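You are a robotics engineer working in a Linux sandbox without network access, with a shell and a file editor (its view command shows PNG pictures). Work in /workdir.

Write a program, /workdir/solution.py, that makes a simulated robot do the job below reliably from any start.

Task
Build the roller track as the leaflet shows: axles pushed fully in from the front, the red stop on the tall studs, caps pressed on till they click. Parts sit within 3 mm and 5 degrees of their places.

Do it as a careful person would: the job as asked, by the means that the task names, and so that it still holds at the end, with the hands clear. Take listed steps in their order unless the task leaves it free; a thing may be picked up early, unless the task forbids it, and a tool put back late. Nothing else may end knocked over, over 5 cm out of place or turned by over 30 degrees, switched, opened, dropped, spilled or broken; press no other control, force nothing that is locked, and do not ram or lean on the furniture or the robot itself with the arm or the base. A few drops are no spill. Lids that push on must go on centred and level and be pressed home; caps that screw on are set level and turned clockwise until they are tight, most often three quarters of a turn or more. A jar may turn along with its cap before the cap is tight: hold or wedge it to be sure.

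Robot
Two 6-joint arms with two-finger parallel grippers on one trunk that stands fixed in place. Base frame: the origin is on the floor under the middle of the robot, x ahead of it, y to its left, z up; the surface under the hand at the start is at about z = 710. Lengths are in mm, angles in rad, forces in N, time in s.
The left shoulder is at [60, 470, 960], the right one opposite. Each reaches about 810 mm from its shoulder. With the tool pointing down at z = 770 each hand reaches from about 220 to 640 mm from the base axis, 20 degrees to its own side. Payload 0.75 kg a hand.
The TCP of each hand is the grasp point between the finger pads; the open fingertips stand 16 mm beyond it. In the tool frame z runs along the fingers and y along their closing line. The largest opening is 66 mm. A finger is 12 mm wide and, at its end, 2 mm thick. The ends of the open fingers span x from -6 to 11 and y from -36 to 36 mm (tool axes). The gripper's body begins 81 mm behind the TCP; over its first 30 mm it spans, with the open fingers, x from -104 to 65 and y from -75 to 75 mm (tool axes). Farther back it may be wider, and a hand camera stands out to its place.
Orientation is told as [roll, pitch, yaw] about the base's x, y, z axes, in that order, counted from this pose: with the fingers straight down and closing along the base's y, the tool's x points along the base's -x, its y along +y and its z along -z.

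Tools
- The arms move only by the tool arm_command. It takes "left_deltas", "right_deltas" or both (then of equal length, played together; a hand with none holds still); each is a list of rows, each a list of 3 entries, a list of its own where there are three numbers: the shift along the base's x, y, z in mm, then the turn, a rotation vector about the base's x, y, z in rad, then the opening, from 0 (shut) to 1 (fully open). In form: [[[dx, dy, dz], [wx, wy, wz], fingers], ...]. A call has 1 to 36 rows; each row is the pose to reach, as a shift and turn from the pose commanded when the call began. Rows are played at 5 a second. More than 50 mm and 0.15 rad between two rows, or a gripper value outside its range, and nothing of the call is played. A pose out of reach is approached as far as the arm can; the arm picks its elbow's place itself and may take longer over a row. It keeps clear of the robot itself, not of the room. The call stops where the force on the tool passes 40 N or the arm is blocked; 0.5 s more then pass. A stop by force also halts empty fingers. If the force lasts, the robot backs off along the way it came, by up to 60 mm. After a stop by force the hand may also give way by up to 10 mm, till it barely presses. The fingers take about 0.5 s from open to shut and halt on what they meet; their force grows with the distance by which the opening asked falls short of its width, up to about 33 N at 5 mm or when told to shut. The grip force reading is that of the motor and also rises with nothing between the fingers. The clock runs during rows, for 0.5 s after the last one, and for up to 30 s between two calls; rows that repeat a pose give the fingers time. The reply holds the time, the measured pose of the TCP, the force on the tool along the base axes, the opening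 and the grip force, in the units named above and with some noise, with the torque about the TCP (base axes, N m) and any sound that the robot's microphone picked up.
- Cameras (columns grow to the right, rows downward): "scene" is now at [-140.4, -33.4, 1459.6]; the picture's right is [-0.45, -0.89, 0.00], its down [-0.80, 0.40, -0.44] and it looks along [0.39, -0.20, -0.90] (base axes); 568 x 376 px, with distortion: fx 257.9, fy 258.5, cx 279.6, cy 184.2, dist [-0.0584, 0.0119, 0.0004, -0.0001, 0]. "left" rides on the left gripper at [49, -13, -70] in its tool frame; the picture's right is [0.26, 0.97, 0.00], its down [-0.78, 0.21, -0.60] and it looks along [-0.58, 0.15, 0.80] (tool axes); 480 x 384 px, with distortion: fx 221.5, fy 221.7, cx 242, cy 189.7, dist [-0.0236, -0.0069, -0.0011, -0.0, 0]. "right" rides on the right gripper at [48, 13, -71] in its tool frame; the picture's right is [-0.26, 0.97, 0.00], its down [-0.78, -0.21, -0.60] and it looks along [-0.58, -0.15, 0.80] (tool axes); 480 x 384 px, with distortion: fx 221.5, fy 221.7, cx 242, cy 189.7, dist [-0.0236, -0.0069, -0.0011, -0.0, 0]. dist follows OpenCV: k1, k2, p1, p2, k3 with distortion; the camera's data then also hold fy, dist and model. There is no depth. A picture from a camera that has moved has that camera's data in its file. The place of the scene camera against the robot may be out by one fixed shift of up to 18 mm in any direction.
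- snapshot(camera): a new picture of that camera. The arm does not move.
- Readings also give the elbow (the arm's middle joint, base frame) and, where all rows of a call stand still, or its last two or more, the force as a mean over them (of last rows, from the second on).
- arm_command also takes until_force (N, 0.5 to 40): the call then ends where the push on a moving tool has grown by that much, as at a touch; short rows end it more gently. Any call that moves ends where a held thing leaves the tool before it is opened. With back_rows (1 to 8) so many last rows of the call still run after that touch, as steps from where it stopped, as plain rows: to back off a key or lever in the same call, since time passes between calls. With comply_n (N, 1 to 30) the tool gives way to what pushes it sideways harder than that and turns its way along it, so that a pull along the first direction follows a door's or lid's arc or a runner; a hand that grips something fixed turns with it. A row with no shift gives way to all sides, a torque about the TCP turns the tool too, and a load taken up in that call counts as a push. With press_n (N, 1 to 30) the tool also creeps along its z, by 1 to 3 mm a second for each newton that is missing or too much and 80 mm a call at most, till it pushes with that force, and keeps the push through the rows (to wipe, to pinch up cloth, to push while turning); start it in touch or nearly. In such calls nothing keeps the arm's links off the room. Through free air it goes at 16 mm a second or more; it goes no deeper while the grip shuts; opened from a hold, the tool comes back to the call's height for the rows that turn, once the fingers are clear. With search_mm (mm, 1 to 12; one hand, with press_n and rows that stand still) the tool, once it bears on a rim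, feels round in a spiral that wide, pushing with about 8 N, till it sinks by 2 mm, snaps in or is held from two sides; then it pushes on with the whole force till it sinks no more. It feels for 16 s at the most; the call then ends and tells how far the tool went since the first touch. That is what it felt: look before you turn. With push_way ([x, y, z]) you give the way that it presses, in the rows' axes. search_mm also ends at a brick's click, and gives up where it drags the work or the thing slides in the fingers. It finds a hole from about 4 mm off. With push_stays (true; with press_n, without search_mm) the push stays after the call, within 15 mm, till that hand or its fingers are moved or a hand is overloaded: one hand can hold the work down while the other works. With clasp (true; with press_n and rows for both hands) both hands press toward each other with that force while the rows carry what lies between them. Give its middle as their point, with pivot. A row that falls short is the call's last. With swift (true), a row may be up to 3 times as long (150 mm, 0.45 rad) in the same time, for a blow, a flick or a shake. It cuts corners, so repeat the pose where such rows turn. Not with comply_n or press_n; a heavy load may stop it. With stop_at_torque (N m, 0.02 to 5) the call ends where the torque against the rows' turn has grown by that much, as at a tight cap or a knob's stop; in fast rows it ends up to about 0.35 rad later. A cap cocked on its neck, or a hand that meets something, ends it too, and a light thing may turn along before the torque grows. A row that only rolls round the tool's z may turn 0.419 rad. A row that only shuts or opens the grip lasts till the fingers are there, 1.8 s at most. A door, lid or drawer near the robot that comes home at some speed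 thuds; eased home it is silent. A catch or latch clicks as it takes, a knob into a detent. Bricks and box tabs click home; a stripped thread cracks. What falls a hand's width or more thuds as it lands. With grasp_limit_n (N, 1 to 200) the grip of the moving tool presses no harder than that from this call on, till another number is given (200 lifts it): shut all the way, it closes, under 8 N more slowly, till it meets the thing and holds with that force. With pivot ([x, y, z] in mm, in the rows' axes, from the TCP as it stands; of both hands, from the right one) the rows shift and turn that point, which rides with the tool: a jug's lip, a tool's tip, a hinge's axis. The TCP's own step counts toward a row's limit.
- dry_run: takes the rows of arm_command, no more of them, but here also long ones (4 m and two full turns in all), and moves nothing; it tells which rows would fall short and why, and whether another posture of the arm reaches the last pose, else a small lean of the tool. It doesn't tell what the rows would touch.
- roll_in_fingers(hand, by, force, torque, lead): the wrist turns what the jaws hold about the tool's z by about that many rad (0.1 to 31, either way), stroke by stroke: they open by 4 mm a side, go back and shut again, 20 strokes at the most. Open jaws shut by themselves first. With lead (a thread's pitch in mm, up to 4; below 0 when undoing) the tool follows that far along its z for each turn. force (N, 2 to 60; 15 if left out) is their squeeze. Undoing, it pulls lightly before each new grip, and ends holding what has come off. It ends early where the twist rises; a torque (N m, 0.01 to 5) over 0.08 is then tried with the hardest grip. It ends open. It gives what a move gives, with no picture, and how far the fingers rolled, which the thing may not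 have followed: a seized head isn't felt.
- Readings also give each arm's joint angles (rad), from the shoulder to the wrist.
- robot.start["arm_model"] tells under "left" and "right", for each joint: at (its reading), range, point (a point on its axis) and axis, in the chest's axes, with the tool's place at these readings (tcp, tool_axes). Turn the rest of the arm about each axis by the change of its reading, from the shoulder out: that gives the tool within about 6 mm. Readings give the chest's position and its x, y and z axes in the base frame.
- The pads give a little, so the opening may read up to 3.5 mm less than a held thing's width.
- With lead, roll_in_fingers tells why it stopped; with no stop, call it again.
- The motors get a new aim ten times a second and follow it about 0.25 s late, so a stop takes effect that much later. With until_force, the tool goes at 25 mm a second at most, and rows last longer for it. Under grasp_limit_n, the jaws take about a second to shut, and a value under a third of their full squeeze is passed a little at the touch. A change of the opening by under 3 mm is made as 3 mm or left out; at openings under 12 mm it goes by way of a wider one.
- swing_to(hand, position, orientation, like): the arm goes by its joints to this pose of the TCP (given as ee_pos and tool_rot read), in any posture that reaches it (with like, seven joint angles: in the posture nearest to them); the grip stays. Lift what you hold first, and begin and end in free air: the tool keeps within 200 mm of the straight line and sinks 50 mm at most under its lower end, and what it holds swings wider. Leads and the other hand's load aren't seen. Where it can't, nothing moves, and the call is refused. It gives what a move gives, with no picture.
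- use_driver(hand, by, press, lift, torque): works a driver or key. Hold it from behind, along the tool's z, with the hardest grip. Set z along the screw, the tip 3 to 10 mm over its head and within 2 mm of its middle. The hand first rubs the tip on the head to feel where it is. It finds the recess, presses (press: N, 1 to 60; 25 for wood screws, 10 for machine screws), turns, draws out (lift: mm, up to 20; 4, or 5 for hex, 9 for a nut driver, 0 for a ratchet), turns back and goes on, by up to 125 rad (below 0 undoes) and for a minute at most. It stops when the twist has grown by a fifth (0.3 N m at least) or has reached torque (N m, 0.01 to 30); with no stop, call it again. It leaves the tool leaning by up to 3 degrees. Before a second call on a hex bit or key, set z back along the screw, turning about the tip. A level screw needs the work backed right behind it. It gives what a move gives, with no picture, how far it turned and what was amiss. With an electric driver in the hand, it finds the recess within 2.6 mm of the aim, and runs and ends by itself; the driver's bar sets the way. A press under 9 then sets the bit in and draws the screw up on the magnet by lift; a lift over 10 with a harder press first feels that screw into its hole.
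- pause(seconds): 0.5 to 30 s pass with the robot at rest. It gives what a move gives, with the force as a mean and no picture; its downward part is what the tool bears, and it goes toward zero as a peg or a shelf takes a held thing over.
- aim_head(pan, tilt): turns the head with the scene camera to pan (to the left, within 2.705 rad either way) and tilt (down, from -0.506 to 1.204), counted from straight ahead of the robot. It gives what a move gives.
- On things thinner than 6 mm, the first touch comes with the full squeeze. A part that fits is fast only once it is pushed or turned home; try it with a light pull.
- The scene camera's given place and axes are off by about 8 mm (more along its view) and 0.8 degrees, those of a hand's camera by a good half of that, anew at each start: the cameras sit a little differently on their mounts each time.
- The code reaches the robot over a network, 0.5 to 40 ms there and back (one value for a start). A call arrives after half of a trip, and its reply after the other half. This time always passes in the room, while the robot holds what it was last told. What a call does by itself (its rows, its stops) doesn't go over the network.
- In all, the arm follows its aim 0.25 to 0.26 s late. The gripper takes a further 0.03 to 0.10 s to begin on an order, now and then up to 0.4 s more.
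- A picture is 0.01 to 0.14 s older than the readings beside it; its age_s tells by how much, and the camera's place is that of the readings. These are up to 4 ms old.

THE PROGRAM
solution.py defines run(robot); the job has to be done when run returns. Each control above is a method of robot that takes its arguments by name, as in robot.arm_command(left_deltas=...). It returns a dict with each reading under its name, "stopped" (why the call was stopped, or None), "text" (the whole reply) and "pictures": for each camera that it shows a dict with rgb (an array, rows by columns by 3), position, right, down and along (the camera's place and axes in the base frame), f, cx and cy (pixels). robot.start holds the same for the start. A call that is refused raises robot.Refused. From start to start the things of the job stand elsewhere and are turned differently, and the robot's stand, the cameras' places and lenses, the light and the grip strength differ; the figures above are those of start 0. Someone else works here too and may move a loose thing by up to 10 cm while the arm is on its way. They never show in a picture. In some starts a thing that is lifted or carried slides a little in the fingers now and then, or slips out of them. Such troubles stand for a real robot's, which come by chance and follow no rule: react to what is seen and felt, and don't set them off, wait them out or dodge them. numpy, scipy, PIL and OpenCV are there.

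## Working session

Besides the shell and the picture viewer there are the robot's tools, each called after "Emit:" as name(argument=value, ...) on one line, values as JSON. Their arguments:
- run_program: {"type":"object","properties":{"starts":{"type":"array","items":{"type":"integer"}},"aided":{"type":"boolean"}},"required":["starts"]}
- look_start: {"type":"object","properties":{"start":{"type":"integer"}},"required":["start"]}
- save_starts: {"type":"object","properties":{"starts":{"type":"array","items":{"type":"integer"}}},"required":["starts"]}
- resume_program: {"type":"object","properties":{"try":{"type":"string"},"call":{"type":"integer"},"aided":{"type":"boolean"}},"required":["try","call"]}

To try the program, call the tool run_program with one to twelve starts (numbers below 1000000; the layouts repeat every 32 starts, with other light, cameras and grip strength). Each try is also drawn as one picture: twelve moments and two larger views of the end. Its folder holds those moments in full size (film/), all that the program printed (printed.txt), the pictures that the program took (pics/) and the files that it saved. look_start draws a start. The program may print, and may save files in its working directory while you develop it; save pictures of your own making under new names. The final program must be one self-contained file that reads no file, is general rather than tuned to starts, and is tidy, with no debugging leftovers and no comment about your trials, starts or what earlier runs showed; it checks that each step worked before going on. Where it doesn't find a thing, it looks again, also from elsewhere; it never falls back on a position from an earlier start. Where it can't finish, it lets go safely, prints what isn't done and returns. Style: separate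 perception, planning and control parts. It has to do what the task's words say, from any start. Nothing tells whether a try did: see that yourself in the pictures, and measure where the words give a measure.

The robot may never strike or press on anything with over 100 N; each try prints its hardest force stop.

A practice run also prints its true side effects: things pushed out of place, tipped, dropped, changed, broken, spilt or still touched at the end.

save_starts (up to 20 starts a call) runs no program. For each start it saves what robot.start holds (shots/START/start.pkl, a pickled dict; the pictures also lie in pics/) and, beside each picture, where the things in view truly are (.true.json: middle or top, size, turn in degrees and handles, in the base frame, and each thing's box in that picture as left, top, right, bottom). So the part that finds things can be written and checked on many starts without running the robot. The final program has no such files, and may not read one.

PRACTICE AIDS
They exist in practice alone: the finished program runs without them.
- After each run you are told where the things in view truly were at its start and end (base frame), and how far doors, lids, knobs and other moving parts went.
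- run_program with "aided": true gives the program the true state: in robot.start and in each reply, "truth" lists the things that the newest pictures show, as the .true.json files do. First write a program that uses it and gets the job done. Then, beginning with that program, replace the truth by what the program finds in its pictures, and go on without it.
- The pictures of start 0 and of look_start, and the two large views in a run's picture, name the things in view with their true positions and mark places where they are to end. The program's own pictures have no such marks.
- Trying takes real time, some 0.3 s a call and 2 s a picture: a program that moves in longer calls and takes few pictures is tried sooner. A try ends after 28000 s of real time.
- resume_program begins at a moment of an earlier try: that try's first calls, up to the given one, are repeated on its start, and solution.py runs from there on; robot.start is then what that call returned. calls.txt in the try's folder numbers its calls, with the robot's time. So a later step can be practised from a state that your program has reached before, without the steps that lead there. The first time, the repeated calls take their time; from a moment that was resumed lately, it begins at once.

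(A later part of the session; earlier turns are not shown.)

Emit:
run_program(starts=[516,517,519,520,521,523,524,525,527,528,531,535], aided=false)

```text
start 516: the program ran to its end; ended at 1293 s after 1034 calls; force stops 0; side effects: none; picture: runs/062_start516/film.png
truly, at the start (base frame, mm): blue side rail middle [309.0, -255.0, 743.0], turned -90.0 degrees; blue side rail middle [357.0, -255.0, 743.0], turned -90.0 degrees; orange roller middle [339.0, 61.0, 737.0], turned -90.0 degrees; headed axle middle [354.0, -469.0, 734.0], turned -90.0 degrees; orange roller middle [339.0, 3.0, 737.0], turned -90.0 degrees; headed axle middle [354.0, -519.0, 734.0], turned -90.0 degrees; orange roller middle [339.0, -55.0, 737.0], turned -90.0 degrees; headed axle middle [354.0, -569.0, 734.0], turned -90.0 degrees; orange roller middle [451.0, 61.0, 737.0], turned -90.0 degrees; headed axle middle [506.0, -469.0, 734.0], turned -90.0 degrees; orange roller middle [451.0, 3.0, 737.0], turned -90.0 degrees; headed axle middle [506.0, -519.0, 734.0], turned -90.0 degrees; orange roller middle [451.0, -55.0, 737.0], turned -90.0 degrees; headed axle middle [506.0, -569.0, 734.0], turned -90.0 degrees; red end stop middle [564.0, -268.0, 733.0], turned 100.0 degrees; yellow stud cap middle [549.0, 65.0, 730.0], turned -90.0 degrees
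truly, at the end (base frame, mm): blue side rail middle [517.0, -255.0, 755.0], turned -90.0 degrees; blue side rail middle [421.0, -254.0, 755.0], turned -90.0 degrees; orange roller middle [470.0, -234.0, 763.0], turned -90.0 degrees; headed axle middle [464.0, -149.0, 764.0], turned -90.0 degrees; orange roller middle [470.0, -317.0, 763.0], turned -90.0 degrees; headed axle middle [464.0, -192.0, 764.0], turned -90.0 degrees; orange roller middle [470.0, -359.0, 763.0], turned -90.0 degrees; headed axle middle [464.0, -234.0, 764.0], turned -90.0 degrees; orange roller middle [470.0, -149.0, 763.0], turned -90.0 degrees; headed axle middle [464.0, -360.0, 764.0], turned -90.0 degrees; orange roller middle [470.0, -192.0, 763.0], turned -90.0 degrees; headed axle middle [464.0, -317.0, 764.0], turned -90.0 degrees; orange roller middle [470.0, -276.0, 763.0], turned -90.0 degrees; headed axle middle [464.0, -276.0, 764.0], turned -90.0 degrees; red end stop middle [468.0, -398.0, 787.0], turned 180.0 degrees; yellow stud cap middle [421.0, -112.0, 785.0], turned -78.0 degrees
The roller track is built.

start 517: the program ran to its end; ended at 1567 s after 1226 calls; force stops 0; side effects: none; picture: runs/062_start517/film.png
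truly, at the start (base frame, mm): blue side rail middle [308.0, -105.0, 743.0], turned -90.0 degrees; blue side rail middle [356.0, -105.0, 743.0], turned -90.0 degrees; orange roller middle [339.0, 211.0, 737.0], turned -90.0 degrees; headed axle middle [354.0, -320.0, 734.0], turned -90.0 degrees; orange roller middle [339.0, 153.0, 737.0], turned -90.0 degrees; headed axle middle [354.0, -370.0, 734.0], turned -90.0 degrees; orange roller middle [339.0, 95.0, 737.0], turned -90.0 degrees; headed axle middle [354.0, -420.0, 734.0], turned -90.0 degrees; orange roller middle [451.0, 211.0, 737.0], turned -90.0 degrees; headed axle middle [506.0, -320.0, 734.0], turned -90.0 degrees; orange roller middle [451.0, 153.0, 737.0], turned -90.0 degrees; headed axle middle [506.0, -370.0, 734.0], turned -90.0 degrees; orange roller middle [451.0, 95.0, 737.0], turned -90.0 degrees; headed axle middle [506.0, -420.0, 734.0], turned -90.0 degrees; red end stop middle [562.0, -120.0, 733.0], turned 92.0 degrees; yellow stud cap middle [540.0, 203.0, 730.0], turned -17.0 degrees
truly, at the end (base frame, mm): blue side rail middle [517.0, -105.0, 755.0], turned -90.0 degrees; blue side rail middle [421.0, -104.0, 755.0], turned -90.0 degrees; orange roller middle [470.0, -167.0, 763.0], turned -90.0 degrees; headed axle middle [465.0, -42.0, 764.0], turned -90.0 degrees; orange roller middle [470.0, -83.0, 763.0], turned -90.0 degrees; headed axle middle [465.0, -83.0, 764.0], turned -90.0 degrees; orange roller middle [470.0, -210.0, 763.0], turned -90.0 degrees; headed axle middle [465.0, 0.0, 764.0], turned -90.0 degrees; orange roller middle [470.0, -125.0, 763.0], turned -90.0 degrees; headed axle middle [465.0, -125.0, 764.0], turned -90.0 degrees; orange roller middle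 [470.0, -42.0, 763.0], turned -90.0 degrees; headed axle middle [464.0, -167.0, 764.0], turned -90.0 degrees; orange roller middle [470.0, 0.0, 763.0], turned -90.0 degrees; headed axle middle [464.0, -210.0, 764.0], turned -90.0 degrees; red end stop middle [469.0, -249.0, 787.0], turned 0.0 degrees; yellow stud cap middle [420.0, -248.0, 807.0], turned -102.0 degrees
The roller track is built.

start 519: the program ran to its end; ended at 1397 s after 1086 calls; force stops 0; side effects: none; picture: runs/062_start519/film.png
truly, at the start (base frame, mm): blue side rail middle [308.0, -205.0, 743.0], turned -90.0 degrees; blue side rail middle [356.0, -205.0, 743.0], turned -90.0 degrees; orange roller middle [339.0, 111.0, 737.0], turned -90.0 degrees; headed axle middle [354.0, -420.0, 734.0], turned -90.0 degrees; orange roller middle [339.0, 53.0, 737.0], turned -90.0 degrees; headed axle middle [354.0, -470.0, 734.0], turned -90.0 degrees; orange roller middle [338.0, -5.0, 737.0], turned -90.0 degrees; headed axle middle [354.0, -520.0, 734.0], turned -90.0 degrees; orange roller middle [451.0, 111.0, 737.0], turned -90.0 degrees; headed axle middle [506.0, -420.0, 734.0], turned -90.0 degrees; orange roller middle [451.0, 53.0, 737.0], turned -90.0 degrees; headed axle middle [506.0, -470.0, 734.0], turned -90.0 degrees; orange roller middle [450.0, -5.0, 737.0], turned -90.0 degrees; headed axle middle [506.0, -520.0, 734.0], turned -90.0 degrees; red end stop middle [571.0, -205.0, 733.0], turned -90.0 degrees; yellow stud cap middle [533.0, 131.0, 730.0], turned 26.0 degrees
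truly, at the end (base frame, mm): blue side rail middle [517.0, -205.0, 755.0], turned -90.0 degrees; blue side rail middle [421.0, -204.0, 755.0], turned -90.0 degrees; orange roller middle [470.0, -183.0, 763.0], turned -90.0 degrees; headed axle middle [465.0, -142.0, 764.0], turned -90.0 degrees; orange roller middle [470.0, -267.0, 763.0], turned -90.0 degrees; headed axle middle [465.0, -99.0, 764.0], turned -90.0 degrees; orange roller middle [470.0, -309.0, 763.0], turned -90.0 degrees; headed axle middle [465.0, -183.0, 764.0], turned -90.0 degrees; orange roller middle [470.0, -99.0, 763.0], turned -90.0 degrees; headed axle middle [465.0, -225.0, 764.0], turned -90.0 degrees; orange roller middle [470.0, -141.0, 763.0], turned -90.0 degrees; headed axle middle [464.0, -309.0, 764.0], turned -90.0 degrees; orange roller middle [470.0, -225.0, 763.0], turned -90.0 degrees; headed axle middle [464.0, -267.0, 764.0], turned -90.0 degrees; red end stop middle [469.0, -348.0, 787.0], turned -180.0 degrees; yellow stud cap middle [517.0, -348.0, 807.0], turned -59.0 degrees
The roller track is built.

start 520: the program ran to its end; ended at 1352 s after 1105 calls; force stops 0; side effects: none; picture: runs/062_start520/film.png
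truly, at the start (base frame, mm): blue side rail middle [309.0, -255.0, 743.0], turned -90.0 degrees; blue side rail middle [357.0, -255.0, 743.0], turned -90.0 degrees; orange roller middle [339.0, 61.0, 737.0], turned -90.0 degrees; headed axle middle [354.0, -469.0, 734.0], turned -90.0 degrees; orange roller middle [339.0, 3.0, 737.0], turned -90.0 degrees; headed axle middle [354.0, -519.0, 734.0], turned -90.0 degrees; orange roller middle [339.0, -55.0, 737.0], turned -90.0 degrees; headed axle middle [354.0, -569.0, 734.0], turned -90.0 degrees; orange roller middle [451.0, 61.0, 737.0], turned -90.0 degrees; headed axle middle [506.0, -469.0, 734.0], turned -90.0 degrees; orange roller middle [451.0, 3.0, 737.0], turned -90.0 degrees; headed axle middle [506.0, -519.0, 734.0], turned -90.0 degrees; orange roller middle [451.0, -55.0, 737.0], turned -90.0 degrees; headed axle middle [506.0, -569.0, 734.0], turned -90.0 degrees; red end stop middle [572.0, -255.0, 733.0], turned -90.0 degrees; yellow stud cap middle [549.0, 65.0, 730.0], turned -90.0 degrees
truly, at the end (base frame, mm): blue side rail middle [421.0, -255.0, 755.0], turned -90.0 degrees; blue side rail middle [517.0, -254.0, 755.0], turned -90.0 degrees; orange roller middle [470.0, -275.0, 763.0], turned -90.0 degrees; headed axle middle [465.0, -149.0, 764.0], turned -90.0 degrees; orange roller middle [470.0, -317.0, 763.0], turned -90.0 degrees; headed axle middle [465.0, -191.0, 764.0], turned -90.0 degrees; orange roller middle [470.0, -360.0, 763.0], turned -90.0 degrees; headed axle middle [465.0, -234.0, 764.0], turned -90.0 degrees; orange roller middle [470.0, -149.0, 763.0], turned -90.0 degrees; headed axle middle [465.0, -318.0, 764.0], turned -90.0 degrees; orange roller middle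 [470.0, -191.0, 763.0], turned -90.0 degrees; headed axle middle [464.0, -360.0, 764.0], turned -90.0 degrees; orange roller middle [470.0, -233.0, 763.0], turned -90.0 degrees; headed axle middle [465.0, -275.0, 764.0], turned -90.0 degrees; red end stop middle [469.0, -398.0, 787.0], turned -180.0 degrees; yellow stud cap middle [517.0, -112.0, 785.0], turned -162.0 degrees
The roller track is built.

start 521: the program ran to its end; ended at 1527 s after 1207 calls; force stops 0; side effects: none; picture: runs/062_start521/film.png
truly, at the start (base frame, mm): blue side rail middle [358.0, -155.0, 743.0], turned -90.0 degrees; blue side rail middle [406.0, -155.0, 743.0], turned -90.0 degrees; orange roller middle [389.0, 161.0, 737.0], turned -90.0 degrees; headed axle middle [404.0, -370.0, 734.0], turned -90.0 degrees; orange roller middle [389.0, 103.0, 737.0], turned -90.0 degrees; headed axle middle [404.0, -420.0, 734.0], turned -90.0 degrees; orange roller middle [389.0, 45.0, 737.0], turned -90.0 degrees; headed axle middle [404.0, -470.0, 734.0], turned -90.0 degrees; orange roller middle [501.0, 161.0, 737.0], turned -90.0 degrees; headed axle middle [556.0, -370.0, 734.0], turned -90.0 degrees; orange roller middle [501.0, 103.0, 737.0], turned -90.0 degrees; headed axle middle [556.0, -420.0, 734.0], turned -90.0 degrees; orange roller middle [501.0, 45.0, 737.0], turned -90.0 degrees; headed axle middle [556.0, -470.0, 734.0], turned -90.0 degrees; red end stop middle [621.0, -155.0, 733.0], turned -90.0 degrees; yellow stud cap middle [599.0, 165.0, 730.0], turned -90.0 degrees
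truly, at the end (base frame, mm): blue side rail middle [471.0, -154.0, 755.0], turned -90.0 degrees; blue side rail middle [567.0, -155.0, 755.0], turned -90.0 degrees; orange roller middle [520.0, -133.0, 763.0], turned -90.0 degrees; headed axle middle [515.0, -49.0, 764.0], turned -90.0 degrees; orange roller middle [520.0, -218.0, 763.0], turned -91.0 degrees; headed axle middle [515.0, -133.0, 764.0], turned -90.0 degrees; orange roller middle [520.0, -260.0, 763.0], turned -91.0 degrees; headed axle middle [515.0, -260.0, 764.0], turned -91.0 degrees; orange roller middle [520.0, -175.0, 763.0], turned -90.0 degrees; headed axle middle [515.0, -91.0, 764.0], turned -90.0 degrees; orange roller middle [520.0, -91.0, 763.0], turned -90.0 degrees; headed axle middle [515.0, -175.0, 764.0], turned -90.0 degrees; orange roller middle [520.0, -49.0, 763.0], turned -90.0 degrees; headed axle middle [515.0, -218.0, 764.0], turned -91.0 degrees; red end stop middle [518.0, -299.0, 787.0], turned 180.0 degrees; yellow stud cap middle [567.0, -298.0, 807.0], turned -159.0 degrees
The roller track is built.

start 523: the program ran to its end; ended at 1413 s after 1145 calls; force stops 0; side effects: none; picture: runs/062_start523/film.png
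truly, at the start (base frame, mm): blue side rail middle [309.0, -105.0, 743.0], turned -90.0 degrees; blue side rail middle [357.0, -105.0, 743.0], turned -90.0 degrees; orange roller middle [339.0, 211.0, 737.0], turned -90.0 degrees; headed axle middle [354.0, -319.0, 734.0], turned -90.0 degrees; orange roller middle [339.0, 153.0, 737.0], turned -90.0 degrees; headed axle middle [354.0, -369.0, 734.0], turned -90.0 degrees; orange roller middle [339.0, 95.0, 737.0], turned -90.0 degrees; headed axle middle [354.0, -419.0, 734.0], turned -90.0 degrees; orange roller middle [451.0, 211.0, 737.0], turned -90.0 degrees; headed axle middle [506.0, -319.0, 734.0], turned -90.0 degrees; orange roller middle [451.0, 153.0, 737.0], turned -90.0 degrees; headed axle middle [506.0, -369.0, 734.0], turned -90.0 degrees; orange roller middle [451.0, 95.0, 737.0], turned -90.0 degrees; headed axle middle [506.0, -419.0, 734.0], turned -90.0 degrees; red end stop middle [572.0, -105.0, 733.0], turned -90.0 degrees; yellow stud cap middle [549.0, 215.0, 730.0], turned -90.0 degrees
truly, at the end (base frame, mm): blue side rail middle [421.0, -104.0, 755.0], turned -90.0 degrees; blue side rail middle [517.0, -105.0, 755.0], turned -90.0 degrees; orange roller middle [470.0, -41.0, 763.0], turned -90.0 degrees; headed axle middle [465.0, -83.0, 764.0], turned -90.0 degrees; orange roller middle [470.0, -126.0, 763.0], turned -90.0 degrees; headed axle middle [465.0, -41.0, 764.0], turned -90.0 degrees; orange roller middle [470.0, -209.0, 763.0], turned -90.0 degrees; headed axle middle [465.0, 1.0, 764.0], turned -90.0 degrees; orange roller middle [470.0, -84.0, 763.0], turned -90.0 degrees; headed axle middle [465.0, -126.0, 764.0], turned -90.0 degrees; orange roller middle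 [470.0, -168.0, 763.0], turned -90.0 degrees; headed axle middle [465.0, -167.0, 764.0], turned -90.0 degrees; orange roller middle [470.0, 1.0, 763.0], turned -90.0 degrees; headed axle middle [465.0, -209.0, 764.0], turned -90.0 degrees; red end stop middle [468.0, -248.0, 787.0], turned -180.0 degrees; yellow stud cap middle [517.0, -248.0, 807.0], turned -168.0 degrees
The roller track is built.

start 524: the program ran to its end; ended at 1454 s after 1147 calls; force stops 0; side effects: none; picture: runs/062_start524/film.png
truly, at the start (base frame, mm): blue side rail middle [308.0, -155.0, 743.0], turned -90.0 degrees; blue side rail middle [356.0, -155.0, 743.0], turned -90.0 degrees; orange roller middle [339.0, 161.0, 737.0], turned -90.0 degrees; headed axle middle [354.0, -370.0, 734.0], turned -90.0 degrees; orange roller middle [339.0, 103.0, 737.0], turned -90.0 degrees; headed axle middle [354.0, -420.0, 734.0], turned -90.0 degrees; orange roller middle [339.0, 45.0, 737.0], turned -90.0 degrees; headed axle middle [354.0, -470.0, 734.0], turned -90.0 degrees; orange roller middle [451.0, 161.0, 737.0], turned -90.0 degrees; headed axle middle [506.0, -370.0, 734.0], turned -90.0 degrees; orange roller middle [451.0, 103.0, 737.0], turned -90.0 degrees; headed axle middle [506.0, -420.0, 734.0], turned -90.0 degrees; orange roller middle [451.0, 45.0, 737.0], turned -90.0 degrees; headed axle middle [506.0, -470.0, 734.0], turned -90.0 degrees; red end stop middle [571.0, -155.0, 733.0], turned -90.0 degrees; yellow stud cap middle [549.0, 165.0, 730.0], turned -90.0 degrees
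truly, at the end (base frame, mm): blue side rail middle [517.0, -155.0, 755.0], turned -90.0 degrees; blue side rail middle [421.0, -155.0, 755.0], turned -90.0 degrees; orange roller middle [470.0, -134.0, 763.0], turned -90.0 degrees; headed axle middle [465.0, -134.0, 764.0], turned -90.0 degrees; orange roller middle [470.0, -218.0, 763.0], turned -90.0 degrees; orange roller middle [470.0, -260.0, 763.0], turned -91.0 degrees; orange roller middle [470.0, -176.0, 763.0], turned -90.0 degrees; headed axle middle [465.0, -176.0, 764.0], turned -90.0 degrees; orange roller middle [470.0, -92.0, 763.0], turned -90.0 degrees; headed axle middle [465.0, -218.0, 764.0], turned -90.0 degrees; orange roller middle [470.0, -50.0, 763.0], turned -90.0 degrees; headed axle middle [464.0, -260.0, 764.0], turned -91.0 degrees; red end stop middle [469.0, -299.0, 787.0], turned 180.0 degrees; yellow stud cap middle [516.0, -298.0, 807.0], turned 168.0 degrees; yellow stud cap middle [420.0, -298.0, 807.0], turned -131.0 degrees; yellow stud cap middle [517.0, -12.0, 785.0], turned -39.0 degrees
The roller track is built.

start 525: the program ran to its end; ended at 1565 s after 1275 calls; force stops 0; side effects: none; picture: runs/062_start525/film.png
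truly, at the start (base frame, mm): blue side rail middle [359.0, -205.0, 743.0], turned -90.0 degrees; blue side rail middle [407.0, -205.0, 743.0], turned -90.0 degrees; orange roller middle [389.0, 111.0, 737.0], turned -90.0 degrees; headed axle middle [404.0, -419.0, 734.0], turned -90.0 degrees; orange roller middle [389.0, 53.0, 737.0], turned -90.0 degrees; headed axle middle [404.0, -469.0, 734.0], turned -90.0 degrees; orange roller middle [389.0, -5.0, 737.0], turned -90.0 degrees; headed axle middle [404.0, -519.0, 734.0], turned -90.0 degrees; orange roller middle [501.0, 111.0, 737.0], turned -90.0 degrees; headed axle middle [556.0, -419.0, 734.0], turned -90.0 degrees; orange roller middle [501.0, 53.0, 737.0], turned -90.0 degrees; headed axle middle [556.0, -469.0, 734.0], turned -90.0 degrees; orange roller middle [501.0, -5.0, 737.0], turned -90.0 degrees; headed axle middle [556.0, -519.0, 734.0], turned -90.0 degrees; red end stop middle [622.0, -205.0, 733.0], turned -90.0 degrees; yellow stud cap middle [599.0, 115.0, 730.0], turned -90.0 degrees
truly, at the end (base frame, mm): blue side rail middle [567.0, -205.0, 755.0], turned -90.0 degrees; blue side rail middle [471.0, -205.0, 755.0], turned -90.0 degrees; orange roller middle [520.0, -184.0, 763.0], turned -90.0 degrees; headed axle middle [514.0, -268.0, 764.0], turned -90.0 degrees; orange roller middle [520.0, -268.0, 763.0], turned -90.0 degrees; orange roller middle [520.0, -310.0, 763.0], turned -91.0 degrees; headed axle middle [514.0, -226.0, 764.0], turned -91.0 degrees; orange roller middle [520.0, -141.0, 763.0], turned -90.0 degrees; headed axle middle [515.0, -184.0, 764.0], turned -90.0 degrees; orange roller middle [520.0, -99.0, 763.0], turned -90.0 degrees; headed axle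 middle [515.0, -141.0, 764.0], turned -90.0 degrees; orange roller middle [520.0, -226.0, 763.0], turned -91.0 degrees; red end stop middle [518.0, -348.0, 787.0], turned -180.0 degrees; yellow stud cap middle [471.0, -348.0, 807.0], turned -128.0 degrees; yellow stud cap middle [567.0, -62.0, 785.0], turned -79.0 degrees; yellow stud cap middle [471.0, -62.0, 785.0], turned -49.0 degrees
The roller track is built.

start 527: the program ran to its end; ended at 1538 s after 1174 calls; force stops 0; side effects: none; picture: runs/062_start527/film.png
truly, at the start (base frame, mm): blue side rail middle [309.0, -205.0, 743.0], turned -90.0 degrees; blue side rail middle [357.0, -205.0, 743.0], turned -90.0 degrees; orange roller middle [339.0, 111.0, 737.0], turned -90.0 degrees; headed axle middle [354.0, -419.0, 734.0], turned -90.0 degrees; orange roller middle [339.0, 53.0, 737.0], turned -90.0 degrees; headed axle middle [354.0, -469.0, 734.0], turned -90.0 degrees; orange roller middle [339.0, -5.0, 737.0], turned -90.0 degrees; headed axle middle [354.0, -519.0, 734.0], turned -90.0 degrees; orange roller middle [451.0, 111.0, 737.0], turned -90.0 degrees; headed axle middle [506.0, -419.0, 734.0], turned -90.0 degrees; orange roller middle [451.0, 53.0, 737.0], turned -90.0 degrees; headed axle middle [506.0, -469.0, 734.0], turned -90.0 degrees; orange roller middle [451.0, -5.0, 737.0], turned -90.0 degrees; headed axle middle [506.0, -519.0, 734.0], turned -90.0 degrees; red end stop middle [572.0, -205.0, 733.0], turned -90.0 degrees; yellow stud cap middle [532.0, 120.0, 730.0], turned -167.0 degrees
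truly, at the end (base frame, mm): blue side rail middle [517.0, -204.0, 755.0], turned -90.0 degrees; blue side rail middle [421.0, -204.0, 755.0], turned -90.0 degrees; orange roller middle [470.0, -184.0, 763.0], turned -90.0 degrees; headed axle middle [465.0, -99.0, 764.0], turned -90.0 degrees; orange roller middle [470.0, -226.0, 763.0], turned -90.0 degrees; headed axle middle [465.0, -142.0, 764.0], turned -90.0 degrees; orange roller middle [470.0, -267.0, 763.0], turned -90.0 degrees; headed axle middle [465.0, -184.0, 764.0], turned -90.0 degrees; orange roller middle [470.0, -310.0, 763.0], turned -90.0 degrees; headed axle middle [465.0, -226.0, 764.0], turned -90.0 degrees; orange roller middle [470.0, -142.0, 763.0], turned -90.0 degrees; headed axle middle [465.0, -309.0, 764.0], turned -90.0 degrees; orange roller middle [470.0, -99.0, 763.0], turned -90.0 degrees; headed axle middle [465.0, -267.0, 764.0], turned -90.0 degrees; red end stop middle [468.0, -348.0, 787.0], turned 180.0 degrees; yellow stud cap middle [517.0, -348.0, 807.0], turned 129.0 degrees
The roller track is built.

start 528: the program ran to its end; ended at 1549 s after 1199 calls; force stops 0; side effects: none; picture: runs/062_start528/film.png
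truly, at the start (base frame, mm): blue side rail middle [309.0, -155.0, 743.0], turned -90.0 degrees; blue side rail middle [357.0, -155.0, 743.0], turned -90.0 degrees; orange roller middle [339.0, 161.0, 737.0], turned -90.0 degrees; headed axle middle [354.0, -369.0, 734.0], turned -90.0 degrees; orange roller middle [339.0, 103.0, 737.0], turned -90.0 degrees; headed axle middle [354.0, -419.0, 734.0], turned -90.0 degrees; orange roller middle [339.0, 45.0, 737.0], turned -90.0 degrees; headed axle middle [354.0, -469.0, 734.0], turned -90.0 degrees; orange roller middle [451.0, 161.0, 737.0], turned -90.0 degrees; headed axle middle [506.0, -369.0, 734.0], turned -90.0 degrees; orange roller middle [451.0, 103.0, 737.0], turned -90.0 degrees; headed axle middle [506.0, -419.0, 734.0], turned -90.0 degrees; orange roller middle [451.0, 45.0, 737.0], turned -90.0 degrees; headed axle middle [506.0, -469.0, 734.0], turned -90.0 degrees; red end stop middle [572.0, -155.0, 733.0], turned -90.0 degrees; yellow stud cap middle [549.0, 165.0, 730.0], turned -90.0 degrees
truly, at the end (base frame, mm): blue side rail middle [517.0, -156.0, 755.0], turned -90.0 degrees; blue side rail middle [421.0, -154.0, 755.0], turned -90.0 degrees; orange roller middle [470.0, -176.0, 763.0], turned -91.0 degrees; headed axle middle [465.0, -134.0, 764.0], turned -91.0 degrees; orange roller middle [470.0, -218.0, 763.0], turned -91.0 degrees; headed axle middle [465.0, -92.0, 764.0], turned -91.0 degrees; orange roller middle [470.0, -260.0, 763.0], turned -91.0 degrees; headed axle middle [465.0, -50.0, 764.0], turned -91.0 degrees; orange roller middle [470.0, -134.0, 763.0], turned -91.0 degrees; headed axle middle [465.0, -176.0, 764.0], turned -91.0 degrees; orange roller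 middle [470.0, -92.0, 763.0], turned -91.0 degrees; headed axle middle [465.0, -218.0, 764.0], turned -91.0 degrees; orange roller middle [470.0, -50.0, 763.0], turned -91.0 degrees; headed axle middle [465.0, -260.0, 764.0], turned -91.0 degrees; red end stop middle [469.0, -299.0, 787.0], turned 180.0 degrees; yellow stud cap middle [517.0, -298.0, 807.0], turned -118.0 degrees
The roller track is built.

start 531: the program ran to its end; ended at 1592 s after 1321 calls; force stops 0; side effects: none; picture: runs/062_start531/film.png
truly, at the start (base frame, mm): blue side rail middle [358.0, -105.0, 743.0], turned -90.0 degrees; blue side rail middle [317.0, -22.0, 743.0], turned 91.0 degrees; orange roller middle [389.0, 211.0, 737.0], turned -90.0 degrees; headed axle middle [404.0, -320.0, 734.0], turned -90.0 degrees; orange roller middle [389.0, 153.0, 737.0], turned -90.0 degrees; headed axle middle [404.0, -370.0, 734.0], turned -90.0 degrees; orange roller middle [389.0, 95.0, 737.0], turned -90.0 degrees; headed axle middle [404.0, -420.0, 734.0], turned -90.0 degrees; orange roller middle [501.0, 211.0, 737.0], turned -90.0 degrees; headed axle middle [556.0, -320.0, 734.0], turned -90.0 degrees; orange roller middle [501.0, 153.0, 737.0], turned -90.0 degrees; headed axle middle [556.0, -370.0, 734.0], turned -90.0 degrees; orange roller middle [501.0, 95.0, 737.0], turned -90.0 degrees; headed axle middle [556.0, -420.0, 734.0], turned -90.0 degrees; red end stop middle [621.0, -105.0, 733.0], turned -90.0 degrees; yellow stud cap middle [581.0, 230.0, 730.0], turned 175.0 degrees
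truly, at the end (base frame, mm): blue side rail middle [471.0, -106.0, 755.0], turned -90.0 degrees; blue side rail middle [567.0, -105.0, 755.0], turned 90.0 degrees; orange roller middle [520.0, -168.0, 763.0], turned -90.0 degrees; headed axle middle [515.0, -42.0, 764.0], turned -90.0 degrees; orange roller middle [520.0, -85.0, 763.0], turned -89.0 degrees; headed axle middle [515.0, -85.0, 764.0], turned -89.0 degrees; orange roller middle [520.0, -211.0, 763.0], turned -89.0 degrees; headed axle middle [515.0, -1.0, 764.0], turned -90.0 degrees; orange roller middle [520.0, -42.0, 763.0], turned -90.0 degrees; headed axle middle [515.0, -127.0, 764.0], turned -89.0 degrees; orange roller middle [520.0, -126.0, 763.0], turned -89.0 degrees; headed axle middle [515.0, -168.0, 764.0], turned -90.0 degrees; orange roller middle [520.0, -1.0, 763.0], turned -90.0 degrees; headed axle middle [515.0, -211.0, 764.0], turned -90.0 degrees; red end stop middle [518.0, -248.0, 787.0], turned 180.0 degrees; yellow stud cap middle [567.0, -248.0, 807.0], turned 91.0 degrees
The roller track is built.

start 535: the program ran to its end; ended at 825 s after 618 calls; force stops 0; side effects: none; picture: runs/062_start535/film.png
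truly, at the start (base frame, mm): blue side rail middle [258.0, -155.0, 743.0], turned -90.0 degrees; blue side rail middle [306.0, -155.0, 743.0], turned -90.0 degrees; orange roller middle [289.0, 161.0, 737.0], turned -90.0 degrees; headed axle middle [304.0, -370.0, 734.0], turned -90.0 degrees; orange roller middle [289.0, 103.0, 737.0], turned -90.0 degrees; headed axle middle [304.0, -420.0, 734.0], turned -90.0 degrees; orange roller middle [289.0, 45.0, 737.0], turned -90.0 degrees; headed axle middle [304.0, -470.0, 734.0], turned -90.0 degrees; orange roller middle [401.0, 161.0, 737.0], turned -90.0 degrees; headed axle middle [456.0, -370.0, 734.0], turned -90.0 degrees; orange roller middle [401.0, 103.0, 737.0], turned -90.0 degrees; headed axle middle [456.0, -420.0, 734.0], turned -90.0 degrees; orange roller middle [401.0, 45.0, 737.0], turned -90.0 degrees; headed axle middle [456.0, -470.0, 734.0], turned -90.0 degrees; red end stop middle [521.0, -155.0, 733.0], turned -90.0 degrees; yellow stud cap middle [499.0, 165.0, 730.0], turned -90.0 degrees
truly, at the end (base frame, mm): blue side rail middle [372.0, -156.0, 755.0], turned -90.0 degrees; blue side rail middle [468.0, -156.0, 755.0], turned -90.0 degrees; orange roller middle [419.0, -49.0, 762.0], turned -90.0 degrees; headed axle middle [304.0, -370.0, 734.0], turned -90.0 degrees; orange roller middle [419.0, -219.0, 763.0], turned -90.0 degrees; headed axle middle [304.0, -420.0, 734.0], turned -90.0 degrees; orange roller middle [419.0, -261.0, 762.0], turned -90.0 degrees; headed axle middle [304.0, -470.0, 734.0], turned -90.0 degrees; orange roller middle [419.0, -91.0, 762.0], turned -90.0 degrees; headed axle middle [285.0, -260.0, 728.0], turned -88.0 degrees; orange roller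 middle [419.0, -133.0, 763.0], turned -90.0 degrees; headed axle middle [456.0, -420.0, 734.0], turned -90.0 degrees; orange roller middle [419.0, -177.0, 762.0], turned -90.0 degrees; headed axle middle [456.0, -470.0, 734.0], turned -90.0 degrees; red end stop middle [522.0, -155.0, 733.0], turned -90.0 degrees; yellow stud cap middle [499.0, 165.0, 730.0], turned -90.0 degrees
Not done: the axles (no clear way was found); the stop; the caps; the last check
```

```bash
cd /workdir; awk '$2>520' runs/062_start535/calls.txt | awk '{printf "%s:%s:%s ",$1,$2,substr($4,1,3)} END{print ""}' | cut -c1-4200; cat dev/harness.py | head -120
```

```text
411:520.7:arm 412:523.0:arm 413:523.1:sna 414:523.1:sna 415:524.4:arm 416:524.4:sna 417:524.4:sna 418:532.5:arm 419:533.4:arm 420:535.0:arm 421:535.0:sna 422:535.0:sna 423:540.2:arm 424:540.2:sna 425:548.9:arm 426:553.6:arm 427:553.6:sna 428:554.7:arm 429:554.8:sna 430:555.8:arm 431:556.9:arm 432:557.0:sna 433:557.8:arm 434:557.8:sna 435:558.9:arm 436:561.8:arm 437:561.8:sna 438:569.7:arm 439:572.8:arm 440:581.6:arm 441:582.6:arm 442:582.6:sna 443:582.6:sna 444:585.8:arm 445:585.8:sna 446:585.8:sna 447:589.4:arm 448:592.6:arm 449:592.6:sna 450:592.7:sna 451:593.7:arm 452:593.7:sna 453:593.7:sna 454:594.6:arm 455:594.7:sna 456:594.7:sna 457:602.6:arm 458:602.7:sna 459:602.7:sna 460:603.6:arm 461:603.7:sna 462:603.7:sna 463:611.6:arm 464:611.7:sna 465:611.7:sna 466:612.8:arm 467:612.8:sna 468:612.9:sna 469:614.2:arm 470:614.2:sna 471:614.2:sna 472:616.0:arm 473:616.0:sna 474:616.0:sna 475:617.1:arm 476:617.2:sna 477:617.2:sna 478:625.2:arm 479:625.2:sna 480:625.2:sna 481:626.2:arm 482:626.2:sna 483:626.2:sna 484:627.1:arm 485:627.2:sna 486:627.2:sna 487:635.1:arm 488:635.2:sna 489:635.2:sna 490:636.8:arm 491:638.1:arm 492:639.6:arm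 493:639.6:sna 494:639.6:sna 495:641.1:arm 496:649.4:arm 497:651.5:arm 498:651.6:sna 499:651.6:sna 500:652.9:arm 501:652.9:sna 502:652.9:sna 503:660.9:arm 504:661.9:arm 505:663.5:arm 506:663.5:sna 507:663.5:sna 508:668.6:arm 509:668.6:sna 510:677.4:arm 511:682.2:arm 512:682.2:sna 513:683.3:arm 514:683.3:sna 515:684.4:arm 516:685.3:arm 517:685.3:sna 518:686.2:arm 519:686.2:sna 520:687.2:arm 521:690.2:arm 522:690.2:sna 523:698.0:arm 524:701.1:arm 525:710.1:arm 526:711.0:arm 527:711.0:sna 528:711.0:sna 529:717.9:arm 530:717.9:sna 531:718.0:sna 532:721.6:arm 533:725.4:arm 534:725.4:sna 535:725.4:sna 536:726.6:arm 537:726.7:sna 538:726.7:sna 539:727.7:arm 540:727.7:sna 541:727.7:sna 542:735.7:arm 543:735.7:sna 544:735.8:sna 545:736.9:arm 546:736.9:sna 547:736.9:sna 548:737.9:arm 549:737.9:sna 550:738.0:sna 551:738.9:arm 552:739.0:sna 553:739.0:sna 554:747.0:arm 555:747.0:sna 556:747.0:sna 557:748.1:arm 558:748.1:sna 559:748.2:sna 560:749.1:arm 561:749.1:sna 562:749.2:sna 563:757.1:arm 564:757.2:sna 565:757.2:sna 566:758.5:arm 567:758.5:sna 568:758.6:sna 569:759.5:arm 570:759.5:sna 571:759.5:sna 572:760.5:arm 573:760.5:sna 574:760.5:sna 575:761.5:arm 576:761.5:sna 577:761.5:sna 578:762.5:arm 579:762.5:sna 580:762.5:sna 581:770.5:arm 582:770.5:sna 583:770.5:sna 584:770.8:sna 585:770.8:sna 586:772.0:arm 587:772.0:sna 588:772.1:sna 589:773.0:arm 590:773.0:sna 591:773.1:sna 592:779.4:arm 593:786.1:arm 594:786.1:sna 595:786.2:sna 596:789.9:arm 597:790.0:sna 598:790.0:sna 599:795.8:arm 600:796.7:arm 601:798.2:arm 602:799.8:arm 603:801.3:arm 604:802.9:arm 605:804.4:arm 606:805.3:arm 607:806.8:arm 608:807.6:arm 609:809.0:arm 610:810.3:arm 611:812.2:arm 612:812.2:sna 613:812.2:sna 614:813.8:arm 615:814.9:arm 616:815.8:arm 617:823.7:arm 618:824.6:arm 
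"""Dev wrapper: logs every call, overlays of every fit, checkpoints."""
import os;os.environ['OPENBLAS_NUM_THREADS']='1'
import sys,pickle,time,os,io,traceback,builtins,json
sys.path[:0]=['/workdir/src','/workdir/dev']
import numpy as np,cv2
import g_scene,d_vision,viz,j_arm
from g_scene import *
np.set_printoptions(precision=1,suppress=True,linewidth=220)
LOG=open('log.txt','w',buffering=1);CALLS=[];STATE=dict(n=0,t=0,truth=None,draw=True,job=None);CPU0=time.process_time()
def say(*a): builtins._print('%4d %6.1f'%(STATE['n'],STATE['t']),*a,file=LOG)
if not hasattr(builtins,'_print'): builtins._print=builtins.print
for m in list(sys.modules.values()):
    if getattr(m,'__file__',None) and '/workdir/src' in m.__file__: m.print=say
def kind_id(k):
    import c_model
    return next(n for n,v in vars(c_model).items() if v is k)
class Spy:
    def __init__(s,robot): s.robot=robot;s.start=robot.start;s.Refused=robot.Refused;STATE['t']=robot.start.get('time',0)
    def __getattr__(s,name):
        f=getattr(s.robot,name)
        def call(**k):
            r=f(**k);STATE['n']+=1
            if 'time' in r: STATE['t']=r['time']
            if 'truth' in r: STATE['truth']=r['truth']
            if name=='snapshot': STATE['shots']=STATE.get('shots',0)+1
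            if name!='snapshot':
                CALLS.append((STATE['n'],name,k,{a:b for a,b in r.items() if a not in('pictures','truth')}))
                if r.get('stopped'): say('STOPPED',name,r['stopped'])
            for l in r.get('text','').split('\n'):
                if l and not l.startswith(('time','left_','right_','left joints','right joints','chest','head pan')) and (name!='snapshot' or 'heard' in l): say('TEXT',name,l[:200])
            return r
        return call
def show(scene,tag=''):
    if not STATE['draw'] or scene.fit is None: return
    os.makedirs('fit',exist_ok=True)
    ims=[viz.draw(e,1.5,text='%d %s'%(STATE['n'],tag)) for e in scene.fit.edges]
    if ims: viz.montage(ims,len(ims),'fit/%04d.jpg'%STATE['n'])
def wrap(cls,name,after):
    f=getattr(cls,name)
    def g(s,*a,**k):
        t=time.process_time();r=f(s,*a,**k);after(s,r,time.process_time()-t,*a,**k);return r
    setattr(cls,name,g)
def d6(v): return np.r_[v[:3],v[3:]/DEG]
def after_look(s,r,dt,hands,*a,**k):
    show(s,'look');f=s.fit
    out=['%s %s'%(h.side[0],d6(h.freedom()[1]@f.total[f.slices[f.estimates.index(h)]])) for h in hands if h in f.estimates]
    out+=['%s %s %d/%.2f'%(p.kind.name,d6(f.total[f.slices[f.estimates.index(p)]]),*f.support([p])) for p in s.parts if p.parent and p in f.estimates]
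    say('look %.2fs'%dt,'kit %d/%.2f'%f.support([s.kit]+s.parts),*out)
def versus(s):
    T=STATE['truth'];T=T['things'] if isinstance(T,dict) else T
    if not T: return
    for t in T:
        if 'rail' in t['name'] and abs(t['centre'][2]-755)<2:
            R=STATE.setdefault('rails',{});R[round(t['centre'][0]/30)]=t['centre']
    R=list(STATE.get('rails',{}).values())
    for p in s.parts:
        if p.parent and R:
            front=min(R);mine=min(s.built(RAIL),key=lambda r:r.world[0,3]).world[:3,3];o=np.array(front)-mine
            c=[t for t in T if p.kind.name in t['name']]
            if c:
                t=min(c,key=lambda t:norm(np.array(t['centre'])-o-p.world[:3,3]));ax=p.world[:3,0]
                say('TRUTH true-est',np.array(t['centre'])-o-p.world[:3,3],'yaw',t['yaw'],'tilt',t['tilt'],'z',np.array(t['foot_top_z'])-o[2],'est yaw %.1f pitch %.1f z %.1f'%(np.degrees(np.arctan2(ax[1],ax[0])),np.degrees(np.arcsin(ax[2])),p.world[2,3]))
wrap(Scene,'look',after_look)
wrap(Scene,'look',lambda s,*a,**k:versus(s))
LOOKS=open('looks.pkl','wb') if not os.environ.get('OFFLINE') else None
def _pre(f):
    def g(s,hands,windows=(5,3,2),sliding=0.5):
        if LOOKS:
            f32=lambda a:np.asarray(a,np.float32)
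            pickle.dump(dict(n=STATE['n']+len(hands),shot=STATE.get('shots',0),sides=[h.side for h in hands],windows=windows,sliding=sliding,
              parts=[(kind_id(p.kind).lower(),p.local,p.cov,p.parent and p.parent.side,p.built) for p in s.parts],
              hands=[(h.errors,h.cov,h.q,h.opening,h.base,h.camera.local,h.gain) for h in s.hands]),LOOKS);LOOKS.flush()
        return f(s,hands,windows,sliding)
    return g
Scene.look=_pre(Scene.look)
wrap(Scene,'register',lambda s,r,dt,h,*a:(show(s,'register'),say('register',h.side,r,d6(h.freedom()[1]@h.errors),'%.1fs'%dt)))
wrap(Scene,'overview',lambda s,r,dt:(show(s,'overview'),say('overview',r,inv(s.hands[0].base)[:3,3],len(s.parts),'%.1fs'%dt)))
wrap(Scene,'mount_camera',lambda s,r,dt,h,p:say('mount',h.side,r,h.camera.local[:3,3],'%.1fs'%dt))
MOVES=[]
wrap(Scene,'relocate',lambda s,r,dt,*a:None)
def after_follow(s,r,dt,postures,*a,**k):
    h=s.hand;MOVES.append((STATE['n'],h.side,postures[-1],h.q,s.aim,s.way,s.bias.copy(),h.chain.loads(h.q)))
    say('  move',h.side[0],len(postures),'miss',d6(gap(h.local,h.place(postures[-1]))),'q',(h.q-postures[-1])*1e3,'F',s.reply[h.side+'_contact_force'],'w',h.opening)
wrap(j_arm.Arm,'follow',after_follow)
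class Pick(pickle.Pickler):
    def persistent_id(s,o):
        import c_model
        if isinstance(o,Spy): return 'robot'
        if isinstance(o,c_model.Kind): return 'kind:'+kind_id(o)
        if isinstance(o,(d_vision.Fit,d_vision.Picture,Solid)): return 'none'
def save(job,tag):
    os.makedirs('ck',exist_ok=True);Pick(open('ck/%04d.pkl'%STATE['n'],'wb')).dump((job,STATE['n']));say('== checkpoint',tag,'cpu %.0f'%(time.process_time()-CPU0))
def load(path,robot):
    import c_model
    class Un(pickle.Unpickler):
        def persistent_load(s,i): return robot if i=='robot' else None if i=='none' else getattr(c_model,i[5:])
    job,STATE['n']=Un(open(path,'rb')).load();job.scene.pictures=[]
    if not hasattr(job.scene,'last_seen'): job.scene.last_seen={}
    if not hasattr(job,'clicks_before'): job.clicks_before={}
    for a in job.arms:
        if not hasattr(a,'clicks'): a.clicks=0
    for p in job.scene.parts: p.solids=p.kind.solids;p.firm=getattr(p,'firm',False)
    job.scene.kit.solids,job.scene.room.solids=kit_solids(),room_solids()
    for h in job.scene.hands:
        h.solids=hand_solids()+[camera_solid()]
        for f,s in zip(h.fingers,(-1,1)): f.solids=finger_solids(s)
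    return job
def main(robot,f):
    for m in list(sys.modules.values()):
        if getattr(m,'__file__',None) and '/workdir/src' in m.__file__: m.print=say
    pickle.dump({k:v for k,v in robot.start.items() if k!='truth'},open('start.pkl','wb'))
    try: f(Spy(robot))
    except Exception: say(traceback.format_exc());builtins._print(traceback.format_exc().splitlines()[-1][:200])
    else: builtins._print(' '*1500)

try:
    import ctypes,glob
        lib=ctypes.CDLL(f)
```

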